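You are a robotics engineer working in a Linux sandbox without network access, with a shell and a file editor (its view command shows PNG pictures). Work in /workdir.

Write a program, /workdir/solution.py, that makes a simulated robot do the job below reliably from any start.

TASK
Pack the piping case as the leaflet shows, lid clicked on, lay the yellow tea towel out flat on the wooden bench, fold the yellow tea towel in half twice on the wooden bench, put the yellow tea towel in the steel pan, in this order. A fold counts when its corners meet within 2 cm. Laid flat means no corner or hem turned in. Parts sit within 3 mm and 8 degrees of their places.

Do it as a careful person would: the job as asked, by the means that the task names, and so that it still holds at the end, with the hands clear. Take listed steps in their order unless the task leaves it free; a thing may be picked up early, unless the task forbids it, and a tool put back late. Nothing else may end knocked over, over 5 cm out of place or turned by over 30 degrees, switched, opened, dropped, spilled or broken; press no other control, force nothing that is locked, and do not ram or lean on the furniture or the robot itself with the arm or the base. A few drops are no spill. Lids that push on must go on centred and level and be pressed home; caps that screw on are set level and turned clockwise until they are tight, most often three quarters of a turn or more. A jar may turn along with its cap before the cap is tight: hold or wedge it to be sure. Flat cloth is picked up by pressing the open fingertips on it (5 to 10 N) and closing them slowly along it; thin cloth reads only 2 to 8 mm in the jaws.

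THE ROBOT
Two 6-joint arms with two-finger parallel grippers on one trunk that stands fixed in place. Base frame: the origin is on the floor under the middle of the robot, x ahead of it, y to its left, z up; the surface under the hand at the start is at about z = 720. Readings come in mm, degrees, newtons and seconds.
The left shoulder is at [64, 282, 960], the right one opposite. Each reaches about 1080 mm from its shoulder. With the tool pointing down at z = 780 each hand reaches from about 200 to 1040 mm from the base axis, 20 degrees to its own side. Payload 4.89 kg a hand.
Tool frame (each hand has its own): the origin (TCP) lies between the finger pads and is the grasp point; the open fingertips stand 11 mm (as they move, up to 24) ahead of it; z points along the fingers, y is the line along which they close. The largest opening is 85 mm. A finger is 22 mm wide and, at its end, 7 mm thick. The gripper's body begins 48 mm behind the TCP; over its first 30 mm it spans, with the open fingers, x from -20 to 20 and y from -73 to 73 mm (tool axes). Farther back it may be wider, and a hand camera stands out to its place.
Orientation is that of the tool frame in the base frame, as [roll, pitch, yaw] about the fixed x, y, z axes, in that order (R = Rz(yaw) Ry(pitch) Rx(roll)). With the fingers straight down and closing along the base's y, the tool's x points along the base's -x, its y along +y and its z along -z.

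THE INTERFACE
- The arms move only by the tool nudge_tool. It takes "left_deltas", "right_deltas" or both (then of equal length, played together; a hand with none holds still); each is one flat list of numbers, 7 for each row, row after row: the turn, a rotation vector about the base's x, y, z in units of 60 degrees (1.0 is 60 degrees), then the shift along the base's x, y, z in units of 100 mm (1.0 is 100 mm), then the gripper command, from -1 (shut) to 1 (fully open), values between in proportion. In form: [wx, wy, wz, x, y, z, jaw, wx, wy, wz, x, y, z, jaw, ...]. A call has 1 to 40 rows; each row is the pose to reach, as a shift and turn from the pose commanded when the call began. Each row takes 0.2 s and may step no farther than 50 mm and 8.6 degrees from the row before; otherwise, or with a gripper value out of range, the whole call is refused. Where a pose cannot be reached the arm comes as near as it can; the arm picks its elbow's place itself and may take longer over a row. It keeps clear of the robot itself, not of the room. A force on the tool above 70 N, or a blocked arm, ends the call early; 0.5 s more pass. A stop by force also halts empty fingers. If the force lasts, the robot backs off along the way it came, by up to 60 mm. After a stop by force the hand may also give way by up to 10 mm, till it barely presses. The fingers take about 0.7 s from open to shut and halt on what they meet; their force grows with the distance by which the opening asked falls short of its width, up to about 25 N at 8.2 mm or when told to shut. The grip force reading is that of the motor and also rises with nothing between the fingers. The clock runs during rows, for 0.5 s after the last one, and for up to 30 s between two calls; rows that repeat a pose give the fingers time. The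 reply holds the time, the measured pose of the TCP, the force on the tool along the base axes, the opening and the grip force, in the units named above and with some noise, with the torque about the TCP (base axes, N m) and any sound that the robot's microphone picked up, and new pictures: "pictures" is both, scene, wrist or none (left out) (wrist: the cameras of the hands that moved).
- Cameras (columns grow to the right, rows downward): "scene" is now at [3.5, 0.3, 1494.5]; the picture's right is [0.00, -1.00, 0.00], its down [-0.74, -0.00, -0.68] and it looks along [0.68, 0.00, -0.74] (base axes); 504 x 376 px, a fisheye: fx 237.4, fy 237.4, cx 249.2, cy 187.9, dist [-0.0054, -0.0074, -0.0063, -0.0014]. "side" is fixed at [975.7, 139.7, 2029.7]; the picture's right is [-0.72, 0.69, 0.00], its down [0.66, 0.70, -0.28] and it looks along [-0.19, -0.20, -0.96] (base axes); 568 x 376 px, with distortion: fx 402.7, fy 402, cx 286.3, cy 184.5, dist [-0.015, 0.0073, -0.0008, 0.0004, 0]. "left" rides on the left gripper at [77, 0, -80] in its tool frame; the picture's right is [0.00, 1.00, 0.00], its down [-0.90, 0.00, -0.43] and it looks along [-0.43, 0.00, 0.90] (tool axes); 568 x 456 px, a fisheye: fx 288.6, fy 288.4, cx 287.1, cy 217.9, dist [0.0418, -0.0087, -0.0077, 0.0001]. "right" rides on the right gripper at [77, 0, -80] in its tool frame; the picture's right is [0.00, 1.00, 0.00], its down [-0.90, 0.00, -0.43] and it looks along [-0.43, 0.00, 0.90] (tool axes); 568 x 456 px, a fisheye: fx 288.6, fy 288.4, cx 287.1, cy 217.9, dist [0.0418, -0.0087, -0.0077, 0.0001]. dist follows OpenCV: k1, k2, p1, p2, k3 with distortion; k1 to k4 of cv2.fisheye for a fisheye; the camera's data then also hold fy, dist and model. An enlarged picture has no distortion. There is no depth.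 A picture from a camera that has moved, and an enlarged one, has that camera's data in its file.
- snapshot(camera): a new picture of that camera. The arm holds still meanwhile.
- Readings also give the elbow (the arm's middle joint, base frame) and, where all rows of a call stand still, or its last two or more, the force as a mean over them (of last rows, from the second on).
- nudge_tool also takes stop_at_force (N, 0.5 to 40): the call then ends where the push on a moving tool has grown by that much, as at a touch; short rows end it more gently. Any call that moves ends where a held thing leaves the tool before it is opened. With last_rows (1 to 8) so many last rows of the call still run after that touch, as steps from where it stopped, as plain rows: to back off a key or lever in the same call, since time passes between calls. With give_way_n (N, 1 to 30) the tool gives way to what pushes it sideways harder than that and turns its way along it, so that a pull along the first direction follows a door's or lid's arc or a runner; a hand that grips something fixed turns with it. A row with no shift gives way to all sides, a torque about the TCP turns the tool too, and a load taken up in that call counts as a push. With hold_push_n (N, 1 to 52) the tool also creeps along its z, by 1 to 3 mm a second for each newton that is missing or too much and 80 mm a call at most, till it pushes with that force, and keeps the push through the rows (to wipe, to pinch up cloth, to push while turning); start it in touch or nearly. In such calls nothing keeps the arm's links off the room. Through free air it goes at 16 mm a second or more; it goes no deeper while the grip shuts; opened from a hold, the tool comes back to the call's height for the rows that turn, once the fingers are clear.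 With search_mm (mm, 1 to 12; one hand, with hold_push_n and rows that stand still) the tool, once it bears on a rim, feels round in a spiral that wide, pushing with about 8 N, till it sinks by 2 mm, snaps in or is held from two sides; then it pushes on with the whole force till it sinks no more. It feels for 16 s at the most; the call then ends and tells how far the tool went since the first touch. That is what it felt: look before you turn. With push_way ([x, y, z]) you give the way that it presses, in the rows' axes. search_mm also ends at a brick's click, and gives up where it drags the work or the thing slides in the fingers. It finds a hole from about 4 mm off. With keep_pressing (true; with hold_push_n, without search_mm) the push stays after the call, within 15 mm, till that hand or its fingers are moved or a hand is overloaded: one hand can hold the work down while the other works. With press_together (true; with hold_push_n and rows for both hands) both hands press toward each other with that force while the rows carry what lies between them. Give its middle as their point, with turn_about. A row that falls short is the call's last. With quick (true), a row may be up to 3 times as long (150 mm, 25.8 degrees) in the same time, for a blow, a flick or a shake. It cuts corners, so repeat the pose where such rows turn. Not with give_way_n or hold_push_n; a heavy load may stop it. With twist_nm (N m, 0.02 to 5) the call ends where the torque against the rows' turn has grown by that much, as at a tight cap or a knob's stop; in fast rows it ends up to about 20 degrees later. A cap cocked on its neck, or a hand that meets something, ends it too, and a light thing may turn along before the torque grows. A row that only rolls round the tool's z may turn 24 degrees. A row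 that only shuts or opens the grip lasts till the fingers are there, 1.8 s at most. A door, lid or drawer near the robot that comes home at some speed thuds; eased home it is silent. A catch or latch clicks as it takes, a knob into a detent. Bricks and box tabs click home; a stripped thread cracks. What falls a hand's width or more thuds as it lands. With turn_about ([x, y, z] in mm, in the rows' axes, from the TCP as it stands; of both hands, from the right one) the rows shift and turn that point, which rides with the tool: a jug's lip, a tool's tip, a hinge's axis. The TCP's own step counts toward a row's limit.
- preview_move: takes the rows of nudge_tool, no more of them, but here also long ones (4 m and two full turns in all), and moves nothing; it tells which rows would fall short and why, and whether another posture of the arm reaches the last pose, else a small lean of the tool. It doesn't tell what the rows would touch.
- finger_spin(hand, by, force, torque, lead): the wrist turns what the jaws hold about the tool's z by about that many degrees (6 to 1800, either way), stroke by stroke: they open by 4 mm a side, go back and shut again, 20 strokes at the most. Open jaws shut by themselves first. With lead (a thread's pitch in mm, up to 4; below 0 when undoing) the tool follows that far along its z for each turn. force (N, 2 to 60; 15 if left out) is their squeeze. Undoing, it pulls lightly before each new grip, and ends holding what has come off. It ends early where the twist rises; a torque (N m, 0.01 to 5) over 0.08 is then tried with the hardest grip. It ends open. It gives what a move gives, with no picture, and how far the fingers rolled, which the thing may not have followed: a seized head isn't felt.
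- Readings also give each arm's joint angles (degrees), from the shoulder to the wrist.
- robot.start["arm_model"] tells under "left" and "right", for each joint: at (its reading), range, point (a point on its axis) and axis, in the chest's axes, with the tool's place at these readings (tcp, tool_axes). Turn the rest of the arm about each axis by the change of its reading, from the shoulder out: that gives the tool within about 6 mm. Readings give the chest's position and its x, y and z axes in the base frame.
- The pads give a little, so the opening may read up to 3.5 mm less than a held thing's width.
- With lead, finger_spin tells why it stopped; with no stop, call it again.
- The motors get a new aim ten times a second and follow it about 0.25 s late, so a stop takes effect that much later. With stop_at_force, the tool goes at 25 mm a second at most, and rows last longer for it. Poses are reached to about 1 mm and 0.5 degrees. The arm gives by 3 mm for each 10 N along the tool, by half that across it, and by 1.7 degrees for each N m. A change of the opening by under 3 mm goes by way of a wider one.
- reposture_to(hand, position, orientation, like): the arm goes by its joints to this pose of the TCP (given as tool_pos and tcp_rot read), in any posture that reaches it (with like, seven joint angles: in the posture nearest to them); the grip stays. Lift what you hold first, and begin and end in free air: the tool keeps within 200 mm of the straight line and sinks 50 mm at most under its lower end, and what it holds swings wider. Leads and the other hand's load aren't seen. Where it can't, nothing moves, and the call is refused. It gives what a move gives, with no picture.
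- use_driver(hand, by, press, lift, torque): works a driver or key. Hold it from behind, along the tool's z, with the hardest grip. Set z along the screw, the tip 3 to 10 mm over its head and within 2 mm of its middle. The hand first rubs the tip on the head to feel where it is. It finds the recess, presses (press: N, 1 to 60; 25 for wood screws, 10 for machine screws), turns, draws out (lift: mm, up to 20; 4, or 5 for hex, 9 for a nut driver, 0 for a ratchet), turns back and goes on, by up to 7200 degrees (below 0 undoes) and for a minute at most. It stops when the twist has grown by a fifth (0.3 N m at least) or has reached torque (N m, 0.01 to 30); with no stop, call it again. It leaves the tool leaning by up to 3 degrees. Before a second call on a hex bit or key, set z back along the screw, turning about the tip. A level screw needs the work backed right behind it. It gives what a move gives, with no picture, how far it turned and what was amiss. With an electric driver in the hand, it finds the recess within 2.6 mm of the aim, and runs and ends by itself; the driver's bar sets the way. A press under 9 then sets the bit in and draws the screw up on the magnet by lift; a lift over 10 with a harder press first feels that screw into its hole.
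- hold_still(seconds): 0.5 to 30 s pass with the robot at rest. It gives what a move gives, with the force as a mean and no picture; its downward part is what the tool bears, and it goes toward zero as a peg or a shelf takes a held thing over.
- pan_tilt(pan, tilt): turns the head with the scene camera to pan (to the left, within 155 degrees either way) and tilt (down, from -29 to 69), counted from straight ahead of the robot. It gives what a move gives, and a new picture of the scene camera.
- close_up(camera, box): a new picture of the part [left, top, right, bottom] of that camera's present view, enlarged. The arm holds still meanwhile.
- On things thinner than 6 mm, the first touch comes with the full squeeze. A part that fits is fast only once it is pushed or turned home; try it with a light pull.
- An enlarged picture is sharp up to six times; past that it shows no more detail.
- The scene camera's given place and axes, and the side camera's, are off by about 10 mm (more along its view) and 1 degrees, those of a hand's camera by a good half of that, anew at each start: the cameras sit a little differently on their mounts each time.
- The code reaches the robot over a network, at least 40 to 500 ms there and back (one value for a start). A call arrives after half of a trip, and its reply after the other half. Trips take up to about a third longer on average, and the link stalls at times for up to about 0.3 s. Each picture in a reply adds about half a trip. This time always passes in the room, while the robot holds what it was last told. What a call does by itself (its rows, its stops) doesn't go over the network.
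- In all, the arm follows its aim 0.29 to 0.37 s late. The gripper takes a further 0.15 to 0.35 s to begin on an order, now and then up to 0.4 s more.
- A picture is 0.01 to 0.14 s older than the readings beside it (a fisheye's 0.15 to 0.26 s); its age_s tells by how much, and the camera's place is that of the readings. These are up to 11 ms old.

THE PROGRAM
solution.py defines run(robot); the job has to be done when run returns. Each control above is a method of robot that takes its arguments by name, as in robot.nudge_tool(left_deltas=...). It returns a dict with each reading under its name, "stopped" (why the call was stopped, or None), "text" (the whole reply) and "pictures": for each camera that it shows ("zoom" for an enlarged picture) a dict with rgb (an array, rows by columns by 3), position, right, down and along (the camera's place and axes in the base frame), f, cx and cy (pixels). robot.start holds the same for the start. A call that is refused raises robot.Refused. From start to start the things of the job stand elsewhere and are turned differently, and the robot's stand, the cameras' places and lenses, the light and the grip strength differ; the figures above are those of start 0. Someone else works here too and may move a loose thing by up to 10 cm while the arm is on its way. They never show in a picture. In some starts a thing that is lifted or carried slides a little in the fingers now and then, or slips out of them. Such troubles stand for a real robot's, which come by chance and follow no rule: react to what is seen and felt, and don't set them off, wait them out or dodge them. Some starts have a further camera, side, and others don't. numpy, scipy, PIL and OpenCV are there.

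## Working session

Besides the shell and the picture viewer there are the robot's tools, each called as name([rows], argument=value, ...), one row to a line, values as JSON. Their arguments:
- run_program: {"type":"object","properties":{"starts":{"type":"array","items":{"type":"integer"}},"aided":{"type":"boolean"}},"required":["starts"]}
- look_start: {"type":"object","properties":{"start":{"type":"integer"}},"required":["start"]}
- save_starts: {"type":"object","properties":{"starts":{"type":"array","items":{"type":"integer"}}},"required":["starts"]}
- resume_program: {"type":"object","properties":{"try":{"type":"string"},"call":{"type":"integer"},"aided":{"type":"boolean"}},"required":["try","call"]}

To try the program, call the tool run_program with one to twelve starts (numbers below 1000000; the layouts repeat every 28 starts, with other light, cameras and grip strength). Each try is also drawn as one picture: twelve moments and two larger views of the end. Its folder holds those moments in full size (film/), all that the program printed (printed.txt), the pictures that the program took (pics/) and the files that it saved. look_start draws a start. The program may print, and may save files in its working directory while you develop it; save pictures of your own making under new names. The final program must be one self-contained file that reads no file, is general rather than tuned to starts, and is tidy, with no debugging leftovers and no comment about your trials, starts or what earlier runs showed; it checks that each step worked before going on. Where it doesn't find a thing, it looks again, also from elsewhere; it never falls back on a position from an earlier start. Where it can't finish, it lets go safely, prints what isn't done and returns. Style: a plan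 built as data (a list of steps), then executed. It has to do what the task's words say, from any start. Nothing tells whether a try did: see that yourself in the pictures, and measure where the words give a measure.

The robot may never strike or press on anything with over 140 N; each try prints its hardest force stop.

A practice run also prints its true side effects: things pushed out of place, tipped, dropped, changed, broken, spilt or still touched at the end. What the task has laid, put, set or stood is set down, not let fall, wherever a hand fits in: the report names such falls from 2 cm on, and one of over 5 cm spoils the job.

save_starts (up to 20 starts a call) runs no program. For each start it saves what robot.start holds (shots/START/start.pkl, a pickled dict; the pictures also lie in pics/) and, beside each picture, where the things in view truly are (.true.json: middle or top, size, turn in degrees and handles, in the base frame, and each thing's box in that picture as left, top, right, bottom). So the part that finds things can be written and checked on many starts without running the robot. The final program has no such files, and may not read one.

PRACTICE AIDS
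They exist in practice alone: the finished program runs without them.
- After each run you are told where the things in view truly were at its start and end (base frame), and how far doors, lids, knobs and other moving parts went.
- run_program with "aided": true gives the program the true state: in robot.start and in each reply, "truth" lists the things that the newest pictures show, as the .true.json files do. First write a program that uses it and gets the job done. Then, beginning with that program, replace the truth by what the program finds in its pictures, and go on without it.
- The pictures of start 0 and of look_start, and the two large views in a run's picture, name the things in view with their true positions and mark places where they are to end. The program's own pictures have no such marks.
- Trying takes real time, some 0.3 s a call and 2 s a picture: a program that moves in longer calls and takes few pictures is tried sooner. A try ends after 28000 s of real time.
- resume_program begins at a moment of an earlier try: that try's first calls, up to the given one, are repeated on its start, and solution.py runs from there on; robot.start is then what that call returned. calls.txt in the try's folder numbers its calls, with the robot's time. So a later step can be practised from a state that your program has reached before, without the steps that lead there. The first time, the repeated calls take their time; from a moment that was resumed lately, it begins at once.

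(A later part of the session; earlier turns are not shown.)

run_program(starts=[0,8,22], aided=true)

```text
start 0: the program ran to its end; ended at 406 s after 206 calls; force stops 0; side effects: none; picture: runs/011_start0/film.png
truly, at the start (base frame, mm): piping case middle [588.0, 245.0, 736.0], turned -90.0 degrees; red piping tip middle [707.0, 393.0, 741.0], turned -164.0 degrees; orange piping tip middle [564.0, 24.0, 741.0], turned -38.0 degrees; yellow piping tip middle [498.0, 287.0, 741.0], turned 143.0 degrees; green piping tip middle [792.0, 435.0, 741.0], turned -49.0 degrees; teal piping tip middle [606.0, 85.0, 741.0], turned -19.0 degrees; blue piping tip middle [749.0, 293.0, 749.0], turned 7.0 degrees; purple piping tip middle [741.0, 67.0, 741.0], turned 118.0 degrees; pink piping tip middle [758.0, 413.0, 730.0], turned -162.0 degrees; brown piping tip middle [534.0, 405.0, 741.0], turned 171.0 degrees; case lid middle [848.0, 245.0, 769.0], turned -90.0 degrees; yellow tea towel middle [749.0, -59.0, 742.0], its own corners [[742.0, -10.0, 721.0], [664.0, -95.0, 721.0], [774.0, -170.0, 721.0], [873.0, 30.0, 721.0]], 29% lying open; wooden bench top [821.0, -90.0, 720.0], turned 90.0 degrees; towel pan top [668.0, -402.0, 724.0], turned -80.0 degrees; steel pan middle [668.0, -402.0, 740.0], turned -80.0 degrees; black pastry board middle [788.0, 245.0, 724.0], turned -90.0 degrees
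truly, at the end (base frame, mm): piping case middle [588.0, 245.0, 736.0], turned -90.0 degrees; red piping tip middle [565.0, 302.0, 755.0], turned -95.0 degrees; orange piping tip middle [565.0, 264.0, 755.0], turned -78.0 degrees; yellow piping tip middle [564.0, 226.0, 755.0], turned 82.0 degrees; green piping tip middle [565.0, 188.0, 755.0], turned -6.0 degrees; teal piping tip middle [612.0, 321.0, 755.0], turned -61.0 degrees; blue piping tip middle [613.0, 283.0, 755.0], turned 76.0 degrees; purple piping tip middle [612.0, 244.0, 755.0], turned 107.0 degrees; pink piping tip middle [612.0, 207.0, 755.0], turned -40.0 degrees; brown piping tip middle [612.0, 169.0, 755.0], turned -144.0 degrees; case lid middle [848.0, 245.0, 769.0], turned -90.0 degrees; yellow tea towel middle [749.0, -59.0, 742.0], its own corners [[742.0, -10.0, 721.0], [664.0, -95.0, 721.0], [774.0, -170.0, 721.0], [873.0, 30.0, 721.0]], 29% lying open; wooden bench top [821.0, -90.0, 720.0], turned 90.0 degrees; towel pan top [668.0, -402.0, 724.0], turned -80.0 degrees; black pastry board middle [788.0, 245.0, 724.0], turned -90.0 degrees; piping case leaflet middle [1028.0, -18.0, 853.0], turned -90.0 degrees

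start 8: the program ran to its end; ended at 465 s after 229 calls; force stops 0; side effects: none; picture: runs/011_start8/film.png
truly, at the start (base frame, mm): piping case middle [675.0, 254.0, 736.0], turned -85.0 degrees; red piping tip middle [1099.0, 259.0, 741.0], turned 77.0 degrees; orange piping tip middle [907.0, 387.0, 741.0], turned -75.0 degrees; yellow piping tip middle [837.0, 293.0, 749.0], turned 136.0 degrees; green piping tip middle [736.0, 73.0, 741.0], turned 0.0 degrees; teal piping tip middle [740.0, 442.0, 741.0], turned 62.0 degrees; blue piping tip middle [865.0, 83.0, 741.0], turned -131.0 degrees; purple piping tip middle [810.0, 141.0, 749.0], turned 153.0 degrees; pink piping tip middle [831.0, 428.0, 741.0], turned 79.0 degrees; brown piping tip middle [790.0, 348.0, 749.0], turned 164.0 degrees; case lid middle [948.0, 245.0, 769.0], turned -90.0 degrees; yellow tea towel middle [778.0, -140.0, 741.0], its own corners [[749.0, -97.0, 721.0], [711.0, -195.0, 736.0], [740.0, -181.0, 766.0], [854.0, -2.0, 721.0]], 26% lying open; wooden bench top [920.0, -90.0, 720.0], turned 90.0 degrees; towel pan top [840.0, -360.0, 724.0], turned -89.0 degrees; black pastry board middle [888.0, 245.0, 724.0], turned -90.0 degrees
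truly, at the end (base frame, mm): piping case middle [676.0, 253.0, 736.0], turned -85.0 degrees; red piping tip middle [1099.0, 259.0, 741.0], turned 77.0 degrees; orange piping tip middle [650.0, 269.0, 755.0], turned -72.0 degrees; yellow piping tip middle [654.0, 232.0, 755.0], turned 72.0 degrees; green piping tip middle [657.0, 194.0, 755.0], turned -28.0 degrees; teal piping tip middle [693.0, 331.0, 755.0], turned 113.0 degrees; blue piping tip middle [697.0, 293.0, 755.0], turned -178.0 degrees; purple piping tip middle [700.0, 256.0, 755.0], turned 88.0 degrees; pink piping tip middle [704.0, 217.0, 755.0], turned 11.0 degrees; brown piping tip middle [707.0, 180.0, 755.0], turned 111.0 degrees; case lid middle [947.0, 246.0, 769.0], turned -90.0 degrees; yellow tea towel middle [778.0, -140.0, 741.0], its own corners [[749.0, -97.0, 721.0], [711.0, -195.0, 736.0], [740.0, -181.0, 766.0], [854.0, -2.0, 721.0]], 26% lying open; wooden bench top [920.0, -90.0, 720.0], turned 90.0 degrees; towel pan top [840.0, -360.0, 724.0], turned -89.0 degrees; black pastry board middle [888.0, 245.0, 724.0], turned -90.0 degrees; piping case leaflet middle [1129.0, -61.0, 853.0], turned -88.0 degrees

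start 22: the program ran to its end; ended at 340 s after 189 calls; force stops 0; side effects: none; picture: runs/011_start22/film.png
truly, at the start (base frame, mm): piping case middle [388.0, -255.0, 736.0], turned -90.0 degrees; red piping tip middle [630.0, -446.0, 741.0], turned -137.0 degrees; orange piping tip middle [465.0, -87.0, 741.0], turned -14.0 degrees; yellow piping tip middle [482.0, -243.0, 749.0], turned 114.0 degrees; green piping tip middle [566.0, -89.0, 730.0], turned -174.0 degrees; teal piping tip middle [297.0, -259.0, 741.0], turned -38.0 degrees; blue piping tip middle [421.0, -455.0, 741.0], turned -89.0 degrees; purple piping tip middle [681.0, -450.0, 741.0], turned -178.0 degrees; pink piping tip middle [528.0, -270.0, 749.0], turned -156.0 degrees; brown piping tip middle [524.0, -456.0, 741.0], turned 160.0 degrees; case lid middle [683.0, -212.0, 768.0], turned -86.0 degrees; yellow tea towel middle [549.0, -630.0, 745.0], its own corners [[545.0, -590.0, 721.0], [456.0, -670.0, 734.0], [492.0, -653.0, 768.0], [661.0, -548.0, 723.0]], 23% lying open; wooden bench top [621.0, -590.0, 720.0], turned 90.0 degrees; towel pan top [449.0, -922.0, 724.0], turned -78.0 degrees; black pastry board middle [588.0, -255.0, 724.0], turned -90.0 degrees
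truly, at the end (base frame, mm): piping case middle [390.0, -255.0, 736.0], turned -89.0 degrees; red piping tip middle [365.0, -199.0, 755.0], turned 179.0 degrees; orange piping tip middle [366.0, -236.0, 755.0], turned 27.0 degrees; yellow piping tip middle [367.0, -274.0, 755.0], turned 162.0 degrees; green piping tip middle [367.0, -312.0, 755.0], turned 32.0 degrees; teal piping tip middle [413.0, -178.0, 755.0], turned 8.0 degrees; blue piping tip middle [413.0, -217.0, 755.0], turned -131.0 degrees; purple piping tip middle [415.0, -254.0, 755.0], turned 130.0 degrees; pink piping tip middle [415.0, -293.0, 755.0], turned -95.0 degrees; brown piping tip middle [416.0, -330.0, 755.0], turned 115.0 degrees; case lid middle [683.0, -212.0, 768.0], turned -86.0 degrees; yellow tea towel middle [549.0, -630.0, 745.0], its own corners [[545.0, -590.0, 721.0], [456.0, -670.0, 734.0], [492.0, -653.0, 768.0], [661.0, -548.0, 723.0]], 23% lying open; wooden bench top [621.0, -590.0, 720.0], turned 90.0 degrees; towel pan top [449.0, -922.0, 724.0], turned -78.0 degrees; black pastry board middle [588.0, -255.0, 724.0], turned -90.0 degrees; piping case leaflet middle [853.0, -490.0, 853.0], turned -90.0 degrees
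```

```bash
cd /workdir && wc -l src/*.py && ls runs exp dev
```

```text
  122 src/a_base.py
   71 src/b_kin.py
  108 src/c_body.py
  227 src/d_rig.py
  152 src/e_cam.py
  143 src/f_fit.py
  394 src/g_survey.py
  297 src/h_case.py
 1514 total
dev:
build.py
colstat.py
lay.py
lib.py
mont.py
mounts.pkl
room.py
t_geo.py
t_kin.py
t_sur.py
t_tip.py
truth.py

exp:
c1.py
d1.py
e0lib.py
e1.py
e2.py
e3.py
e4.py
e5.py
e6.py
rec.py

runs:
003_start0
004_start0
005_start0
005_start10
005_start14
006_start0
007_start0
008_start11
008_start13
008_start17
008_start19
008_start25
008_start6
009_start13
010_start0
010_start1
010_start11
010_start18
010_start2
010_start21
010_start22
010_start26
010_start4
010_start7
010_start8
010_start9
011_start0
011_start22
011_start8
```

```bash
cd /workdir && for s in 0 8 22; do echo "== $s"; grep -E "PLAN|MISSED|held|short|TIPS|mounts|Traceback|click" runs/011_start$s/log.txt | cut -c1-220 | head -40; done
```

```text
== 0
TIPS bro [-4  1 -1] pin [-4  3  0] tilt105 pur [-1  3 -1] blu [-1  3 -1] tea [ 1  1 -1] gre [-3  2 -1] yel [-2  0 -1] ora [ 2  0 -1] red [-3  2 -1]
mounts {'left': array([ -4.84,  -2.21, -10.98,  -0.19,  -0.06,   0.75]), 'right': array([ 5.61, -2.18, -3.76, -0.53, -1.58, -0.49])}
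PLAN brown left 4 [ 0.  0. -1.] None None
  held [-0.  -0.5 28.3] -1.5 seat z 761.3
  short -0.5 Outcome(touched=True, sounds='')
PLAN pink left 80 [ 0.04 -0.31 -0.95] [644.40867042 422.00809518 720.        ] -72.0
PLAN pink left 5 [ 0.  0. -1.] None None
  held [-3.  -0.7 26.5] -2.8 seat z 759.6
  short 0.1 Outcome(touched=True, sounds='')
PLAN purple left 7 [ 0.  0. -1.] None None
  held [ 0.1  0.6 26.4] -2.2 seat z 759.3
  short 0.3 Outcome(touched=True, sounds='')
PLAN blue left 5 [ 0.  0. -1.] None None
  held [-0.  -0.6 27.2] -1.5 seat z 760.2
  short 0.3 Outcome(touched=True, sounds='')
PLAN teal left 5 [ 0.  0. -1.] None None
  held [-0.7  0.6 27.6] -3.4 seat z 760.6
  short 0.3 Outcome(touched=True, sounds='')
PLAN green left 5 [ 0.  0. -1.] None None
  held [-0.5 -0.4 28.5] -3.6 seat z 761.5
  short -0.6 Outcome(touched=True, sounds='')
PLAN yellow left 5 [ 0.  0. -1.] None None
  held [-0.9  0.6 27.6] -3.4 seat z 760.6
  short 0.5 Outcome(touched=True, sounds='')
PLAN orange left 4 [ 0.  0. -1.] None None
  held [ 0.4  0.4 27.8] -3.3 seat z 760.7
  short -0.2 Outcome(touched=True, sounds='')
PLAN red left 6 [ 0.  0. -1.] None None
  held [-0.5 -0.5 27.3] -2.4 seat z 760.3
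  short 0.1 Outcome(touched=True, sounds='')
TIPS bro [2 2 0] pin [1 2 0] pur [0 1 0] blu [1 2 0] tea [-1  2  0] gre [2 1 0] yel [1 1 0] ora [1 1 0] red [0 1 0]
== 8
TIPS bro [ 0  2 -1] pin [ 2  0 -1] pur [-3 -1 -1] blu [-3 -1 -1] tea [ 6 -7 -1] gre [ 1  2 -1] yel [-1  1 -1] ora [ 1  0 -1] red [ 4 -4 -1]
mounts {'left': array([-4.68, -0.81,  0.98, -0.21,  0.63, -1.01]), 'right': array([-7.29, -0.71,  2.62, -0.88,  1.15, -0.22])}
PLAN brown left 4 [ 0.  0. -1.] None None
  held [-2.9 -0.6 26.6] -3.9 seat z 759.8
  short -0.4 Outcome(touched=True, sounds='')
PLAN pink left 5 [ 0.  0. -1.] None None
  held [-1.9 -0.7 28.7] -3.6 seat z 761.8
  short 0.7 Outcome(touched=True, sounds='')
PLAN purple left 5 [ 0.  0. -1.] None None
  held [-0.4 -0.6 27.7] -1.9 seat z 760.7
  short 0.9 Outcome(touched=True, sounds='')
PLAN blue left 4 [ 0.  0. -1.] None None
  held [ 1.6 -1.  28.4] -0.4 seat z 761.4
  short 1.4 Outcome(touched=True, sounds='')
PLAN teal left 5 [ 0.  0. -1.] None None
  held [ 0.3 -0.2 27.8] -3.1 seat z 760.7
  short 0.8 Outcome(touched=True, sounds='')
PLAN green left 3 [ 0.  0. -1.] None None
  held [ 0.7 -0.5 23.5] -3.4 seat z 756.4
  short 2.3 Outcome(touched=True, sounds='')
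PLAN yellow left 4 [ 0.  0. -1.] None None
  held [ 2.1 -1.  26.8] -0.8 seat z 759.7
  short 0.4 Outcome(touched=True, sounds='')
PLAN orange left 9 [ 0.  0. -1.] None None
  held [ 1.8 -0.4 26.8] -3.0 seat z 759.7
  short 0.4 Outcome(touched=True, sounds='')
PLAN red left 43 [ 0.56 -0.32 -0.77] None None
MISSED a finger met something beside the red tip
PLAN red left 43 [ 0.56 -0.32 -0.77] None None
MISSED a finger met something beside the red tip
PLAN red left 43 [ 0.56 -0.32 -0.77] None None
MISSED a finger met something beside the red tip
PLAN red left 43 [ 0.56 -0.32 -0.77] None None
MISSED a finger met something beside the red tip
PLAN red left 43 [ 0.56 -0.32 -0.77] None None
MISSED a finger met something beside the red tip
PLAN red left 43 [ 0.56 -0.32 -0.77] None None
MISSED a finger met something beside the red tip
PLAN red left 43 [ 0.56 -0.32 -0.77] None None
MISSED a finger met something beside the red tip
== 22
TIPS bro [ 0  1 -1] pin [ 0  0 -1] pur [ 0  1 -1] blu [ 1  0 -1] tea [ 0  0 -1] gre [0 1 0] tilt105 yel [ 0  0 -1] ora [-1  1 -1] red [ 0  0 -1]
mounts {'left': array([-3.63,  2.81,  4.87,  0.7 ,  0.45,  0.51]), 'right': array([-3.28, -3.24,  5.04,  0.22, -0.03,  0.04])}
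PLAN brown right 5 [ 0.  0. -1.] None None
  held [-1.9  0.4 27.4] -3.1 seat z 760.5
  short 0.9 Outcome(touched=True, sounds='')
PLAN pink right 5 [ 0.  0. -1.] None None
  held [ 0.6 -0.6 25.9] -3.5 seat z 758.8
  short 1.4 Outcome(touched=True, sounds='')
PLAN purple right 5 [ 0.  0. -1.] None None
  held [-0.6  1.  26.2] -2.4 seat z 759.2
  short 1.1 Outcome(touched=True, sounds='')
PLAN blue right 6 [ 0.  0. -1.] None None
  held [ 1.1  0.7 25.9] -3.5 seat z 758.8
  short 1.6 Outcome(touched=True, sounds='')
PLAN teal right 9 [-0.17 -0.04 -0.98] None None
  held [-0.6 -0.7 27.8] -12.2 seat z 760.3
  short 1.0 Outcome(touched=True, sounds='')
PLAN green right 47 [ 0.14 -0.94 -0.31] None None
  held [-0.5 -0.1 29.3] 33.6 seat z 757.1
  short 3.0 Outcome(touched=True, sounds='')
PLAN yellow right 5 [ 0.  0. -1.] None None
  held [ 0.2  0.6 27.2] -3.3 seat z 760.1
  short -0.2 Outcome(touched=True, sounds='')
PLAN orange right 4 [ 0.  0. -1.] None None
  held [-2.  -1.  27.8] -2.0 seat z 760.9
  short 1.2 Outcome(touched=True, sounds='')
PLAN red right 5 [ 0.  0. -1.] None None
  held [-1.8  0.4 26.4] -3.2 seat z 759.5
  short 0.1 Outcome(touched=True, sounds='')
TIPS bro [0 1 0] pin [0 0 0] pur [0 1 0] blu [-2  0  0] tea [-1  1  0] gre [-1  1  0] yel [0 1 0] ora [-1  1  0] red [-2  0  0]
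```

```bash
cd /workdir && cat src/a_base.py src/b_kin.py src/c_body.py
```

```text
import copy
import math
import time
from dataclasses import dataclass, field

import cv2
import numpy as np
from scipy import ndimage
from scipy.optimize import least_squares, linear_sum_assignment
from scipy.spatial.transform import Rotation

HANDS = ("left", "right")
UP = np.array([0.0, 0.0, 1.0])
FULL_OPENING = 85.0


class Failed(Exception):
    """A step could not be done."""


# ---------------------------------------------------------------- geometry

def unit(v):
    v = np.asarray(v, float)
    return v / max(np.linalg.norm(v), 1e-9)


def dist(a, b):
    return float(np.linalg.norm(np.asarray(a, float) - np.asarray(b, float)))


def wrap(angle, period=360.0):
    return (angle + period / 2) % period - period / 2


def ramp(x, zero, one):
    return np.clip((x - zero) / (one - zero), 0, 1)


def heading(angle):
    return np.array([math.cos(math.radians(angle)), math.sin(math.radians(angle)), 0.0])


def bearing(v):
    return math.degrees(math.atan2(v[1], v[0]))


def at_height(xy, z):
    return np.array([xy[0], xy[1], z], float)


def turn(axis, angle):
    return rotation(unit(axis) * angle)


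def turn_between(r0, r1):
    """Rotation vector in degrees, in base axes, that takes r0 to r1."""
    return Rotation.from_matrix(r1 @ r0.T).as_rotvec(degrees=True)


def rotation(vector):
    return Rotation.from_rotvec(vector, degrees=True).as_matrix()


def tilt_of(axis):
    return math.degrees(math.acos(np.clip(axis[2], -1, 1)))


def pointing_down(yaw, lean=0.0):
    """Tool axes with the camera looking along `yaw`; a positive lean swings the fingers that way."""
    return turn(UP, yaw) @ turn([0, 1, 0], -lean) @ np.diag([-1.0, 1.0, -1.0])


def finger_reach(opening):
    """How far the fingertips stand ahead of the TCP."""
    return 24.0 - 13.2 * (max(opening - 12.0, 0.0) / 73.0) ** 2.2


@dataclass
class Pose:
    p: np.ndarray
    r: np.ndarray

    def shifted(self, by):
        return Pose(self.p + np.asarray(by, float), self.r)

    def advanced(self, by):
        return Pose(self.p + self.r[:, 2] * by, self.r)

    def toward(self, other, share):
        return Pose(self.p + (other.p - self.p) * share, rotation(turn_between(self.r, other.r) * share) @ self.r)

    def carrying(self, inner):
        """The pose that `inner`, given in this frame, has in the base frame."""
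        return Pose(self.to_base(inner.p), self.r @ inner.r)

    def inverse(self):
        return Pose(-self.p @ self.r, self.r.T)

    def to_base(self, points):
        return np.asarray(points, float) @ self.r.T + self.p

    def to_local(self, points):
        return (np.asarray(points, float) - self.p) @ self.r


def stacked(poses):
    return np.array([q.p for q in poses]), np.array([q.r for q in poses])


def line(start, goal, step=15.0):
    """Closely spaced poses after start, up to goal."""
    count = int(max(dist(start.p, goal.p) / step, np.linalg.norm(turn_between(start.r, goal.r)) / 5)) + 1
    return [start.toward(goal, (k + 1) / count) for k in range(count)]


def other(hand):
    return HANDS[1 - HANDS.index(hand)]


def circle(radius, z=0.0, count=24):
    return np.array([at_height(heading(360 * k / count) * radius, z) for k in range(count)])
# ---------------------------------------------------------------- the arms' kinematics

class Arm:
    """Closed-form kinematics of one arm, elbow up and wrist outward as it starts."""

    UPPER, FORE, OFFSET, WRIST, TOOL = 425.0, 392.0, 134.0, 100.0, 242.0
    JOINT_MARGIN = np.array([3.0, 3.0, 12.0, 4.0, 3.0, 3.0])
    WRIST_BEND = (18.0, 158.0)

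    def __init__(self, hand, start):
        model = start["arm_model"][hand]
        self.mirror = np.array([1.0, 1.0 if hand == "left" else -1.0, 1.0])
        self.base = np.array(start["chest position"]) + model["point"][0]
        ranges = np.delete(np.array(model["range"]), 2, axis=0)
        self.low = ranges[:, 0] + self.JOINT_MARGIN
        self.high = ranges[:, 1] - self.JOINT_MARGIN
        self.low[4], self.high[4] = self.WRIST_BEND

    def solve(self, p, r):
        """For n poses: joint angles (n, 6), whether each is within reach, and the joints' places (n, 6, 3)."""
        x, z = r[:, :, 0] * self.mirror, r[:, :, 2] * self.mirror
        wrist = (p - self.base) * self.mirror - self.TOOL * z
        span = np.maximum(np.hypot(wrist[:, 0], wrist[:, 1]), 1.0)
        swing = np.arctan2(wrist[:, 1], wrist[:, 0]) + np.arcsin(np.minimum(self.OFFSET / span, 1.0))
        out = np.stack([np.cos(swing), np.sin(swing), 0 * swing], 1)
        side = np.cross(UP, out)
        link = np.cross(z, side)
        link /= np.maximum(np.linalg.norm(link, axis=1, keepdims=True), 1e-9)
        knuckle = wrist - self.WRIST * link + self.OFFSET * side
        ahead, above = np.sum(knuckle * out, 1), knuckle[:, 2]
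        cosine = (ahead ** 2 + above ** 2 - self.UPPER ** 2 - self.FORE ** 2) / (2 * self.UPPER * self.FORE)
        bend = np.arccos(np.clip(cosine, -1, 1))
        rise = np.arctan2(ahead, above) - np.arctan2(self.FORE * np.sin(bend), self.UPPER + self.FORE * np.cos(bend))
        pitch = np.degrees(rise + bend - np.arctan2(np.sum(link * out, 1), link[:, 2])) + 90
        roll = np.arctan2(np.sum(np.cross(link, x) * z, 1), -np.sum(link * x, 1))
        joints = np.stack([-np.degrees(swing), np.degrees(rise), np.degrees(bend), wrap(pitch - 104) + 104,
                           np.degrees(np.arccos(np.clip(-np.sum(z * side, 1), -1, 1))), np.degrees(roll)], 1)
        fits = np.all((joints >= self.low) & (joints <= self.high), 1) & (span > self.OFFSET + 60)
        elbow = self.UPPER * (np.sin(rise)[:, None] * out + np.cos(rise)[:, None] * UP)
        inward = -self.OFFSET * side
        places = np.stack([inward, elbow + inward, elbow, knuckle, knuckle + inward, wrist], 1)
        return joints, fits, places * self.mirror + self.base

    def joints(self, pose):
        return self.solve(pose.p[None], pose.r[None])[0][0]

    def pose(self, joints):
        swing, rise, bend, pitch, lean, roll = joints
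        out = heading(-swing)
        side = np.cross(UP, out)
        upper, fore, link = (turn(side, a) @ UP for a in (rise, rise + bend, rise + bend + 90 - pitch))
        z = turn(link, lean) @ -side
        x = turn(-z, roll) @ -link
        p = self.UPPER * upper + self.FORE * fore - self.OFFSET * side + self.WRIST * link + self.TOOL * z
        x, z = x * self.mirror, z * self.mirror
        return Pose(p * self.mirror + self.base, np.column_stack([x, np.cross(z, x), z]))

    def fits(self, poses):
        """Which of these poses are within reach."""
        return self.solve(*stacked(poses))[1]

    def follows(self, poses):
        """Whether the arm can follow these closely spaced poses without a jump of any joint."""
        joints, fits, _ = self.solve(*stacked(poses))
        return bool(fits[1:].all() and np.abs(np.diff(joints, axis=0, prepend=joints[:1])).max() < 45)

    def swing(self, start, goal):
        """The poses passed when all joints turn evenly from start to goal."""
        first, last = self.joints(start), self.joints(goal)
        count = int(np.abs(last - first).max() / 3) + 2
        return [self.pose(first + (last - first) * s) for s in np.linspace(0, 1, count + 1)[1:-1]] + [goal]
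# ---------------------------------------------------------------- keeping clear of things

@dataclass
class Box:
    pose: Pose
    size: np.ndarray

    @staticmethod
    def standing(xy, yaw, size, floor):
        return Box(Pose(at_height(xy, floor + size[2] / 2), turn(UP, yaw)), np.array(size, float))

    @property
    def yaw(self):
        return bearing(self.pose.r[:, 0])

    @property
    def top(self):
        return self.pose.p[2] + self.size[2] / 2

    def distance(self, points):
        """Signed distance of points from the box."""
        beyond = np.abs(self.pose.to_local(points)) - self.size / 2
        return np.linalg.norm(np.maximum(beyond, 0), axis=-1) + np.minimum(beyond.max(-1), 0)

    def plan_distance(self, points):
        """Signed distance from the box's outline, seen from above."""
        beyond = np.abs((np.asarray(points)[..., :2] - self.pose.p[:2]) @ self.pose.r[:2, :2]) - self.size[:2] / 2
        return np.linalg.norm(np.maximum(beyond, 0), axis=-1) + np.minimum(beyond.max(-1), 0)

    def corners(self, margin=0.0):
        signs = np.array([[x, y, z] for x in (-1, 1) for y in (-1, 1) for z in (-1, 1)])
        return self.pose.to_base(signs * (self.size / 2 + margin))

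    def outline(self, z=None):
        signs = np.array([[1, 1, 1], [-1, 1, 1], [-1, -1, 1], [1, -1, 1]])
        corners = self.pose.to_base(signs * self.size / 2)
        if z is not None:
            corners[:, 2] = z
        return corners


@dataclass
class Cone:
    """A round thing, straight up to its shoulder and tapering from there; the pose is that of its foot."""

    pose: Pose
    radius: float
    shoulder: float
    height: float
    nose: float

    @property
    def axis(self):
        return self.pose.r[:, 2]

    @property
    def middle(self):
        return self.pose.advanced(self.height / 2).p

    def distance(self, points):
        local = self.pose.to_local(points)
        aside, along = np.hypot(local[..., 0], local[..., 1]) - self.radius, local[..., 2]
        slope = math.atan2(self.radius - self.nose, self.height - self.shoulder)
        aside = np.maximum(aside, aside * math.cos(slope) + (along - self.shoulder) * math.sin(slope))
        along = np.maximum(-along, along - self.height)
        return np.hypot(np.maximum(aside, 0), np.maximum(along, 0)) + np.minimum(np.maximum(aside, along), 0)

    def plan_distance(self, points):
        spread = self.radius + self.height / 4 * np.linalg.norm(self.axis[:2])
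        return np.linalg.norm(np.asarray(points)[..., :2] - self.middle[:2], axis=-1) - spread

    def corners(self, margin=0.0):
        return self.pose.to_base(np.vstack([circle(self.radius + margin, -margin), circle(self.radius + margin, self.shoulder),
                                            circle(self.nose + margin, self.height + margin, 12)]))


def hand_spheres(opening):
    """The gripper and its camera as rows of x, y, z, radius in the tool frame."""
    end, half = finger_reach(opening), opening / 2
    finger = [(x, half + 3.5, end - 4.5, 4.5) for x in (-7, 0, 7)]
    finger += [(x, half + y, end - back, r) for x in (-6, 6) for y, back, r in ((5, 16, 5.5), (6, 29, 6.5))]
    finger += [(0, half + 9, end - 45, 12), (0, 22 + 0.8 * half, end - 62, 16), (0, 41 + 0.36 * half, -70, 18),
               (0, 14, -72, 23)]
    camera = [(80, 9, -88, 19), (80, -9, -88, 19), (52, 0, -104, 16)]
    stem = [(0, 0, -108, 38), (0, 0, -140, 39), (0, 0, -172, 40), (0, 0, -205, 42)]
    return np.array(finger + [(x, -y, z, r) for x, y, z, r in finger] + camera + stem, float)


def body_spheres(arm, poses, opening, load=()):
    """Centres (poses, spheres, 3) and radii of a whole arm; `load` holds spheres that ride with the tool."""
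    p, r = stacked(poses)
    riding = np.vstack([hand_spheres(opening), np.reshape(load, (-1, 4))])
    centres, radii = [np.einsum("nij,sj->nsi", r, riding[:, :3]) + p[:, None]], [riding[:, 3]]
    places = arm.solve(p, r)[2]
    for first, last, shares, radius in ((0, 1, np.linspace(0, 1, 7), 66), (2, 3, np.linspace(0, 1, 9), 50),
                                        (3, 4, (0.4, 0.8, 1.15), 46), (4, 5, (0.5, 1.0, 1.2), 46)):
        for share in shares:
            centres.append(places[:, None, first] * (1 - share) + places[:, None, last] * share)
            radii.append([radius])
    return np.concatenate(centres, 1), np.concatenate(radii)


def gap_between(first, second):
    """For each pose, the least gap between two sets of spheres, leaving out the small ones."""
    (a, ra), (b, rb) = first, second
    a, ra, b, rb = a[:, ra > 6], ra[ra > 6], b[:, rb > 6], rb[rb > 6]
    squares = np.sum(a * a, 2)[:, :, None] + np.sum(b * b, 2)[:, None] - 2 * a @ b.transpose(0, 2, 1)
    return (np.sqrt(np.maximum(squares, 0)) - ra[:, None] - rb).min((1, 2))
```

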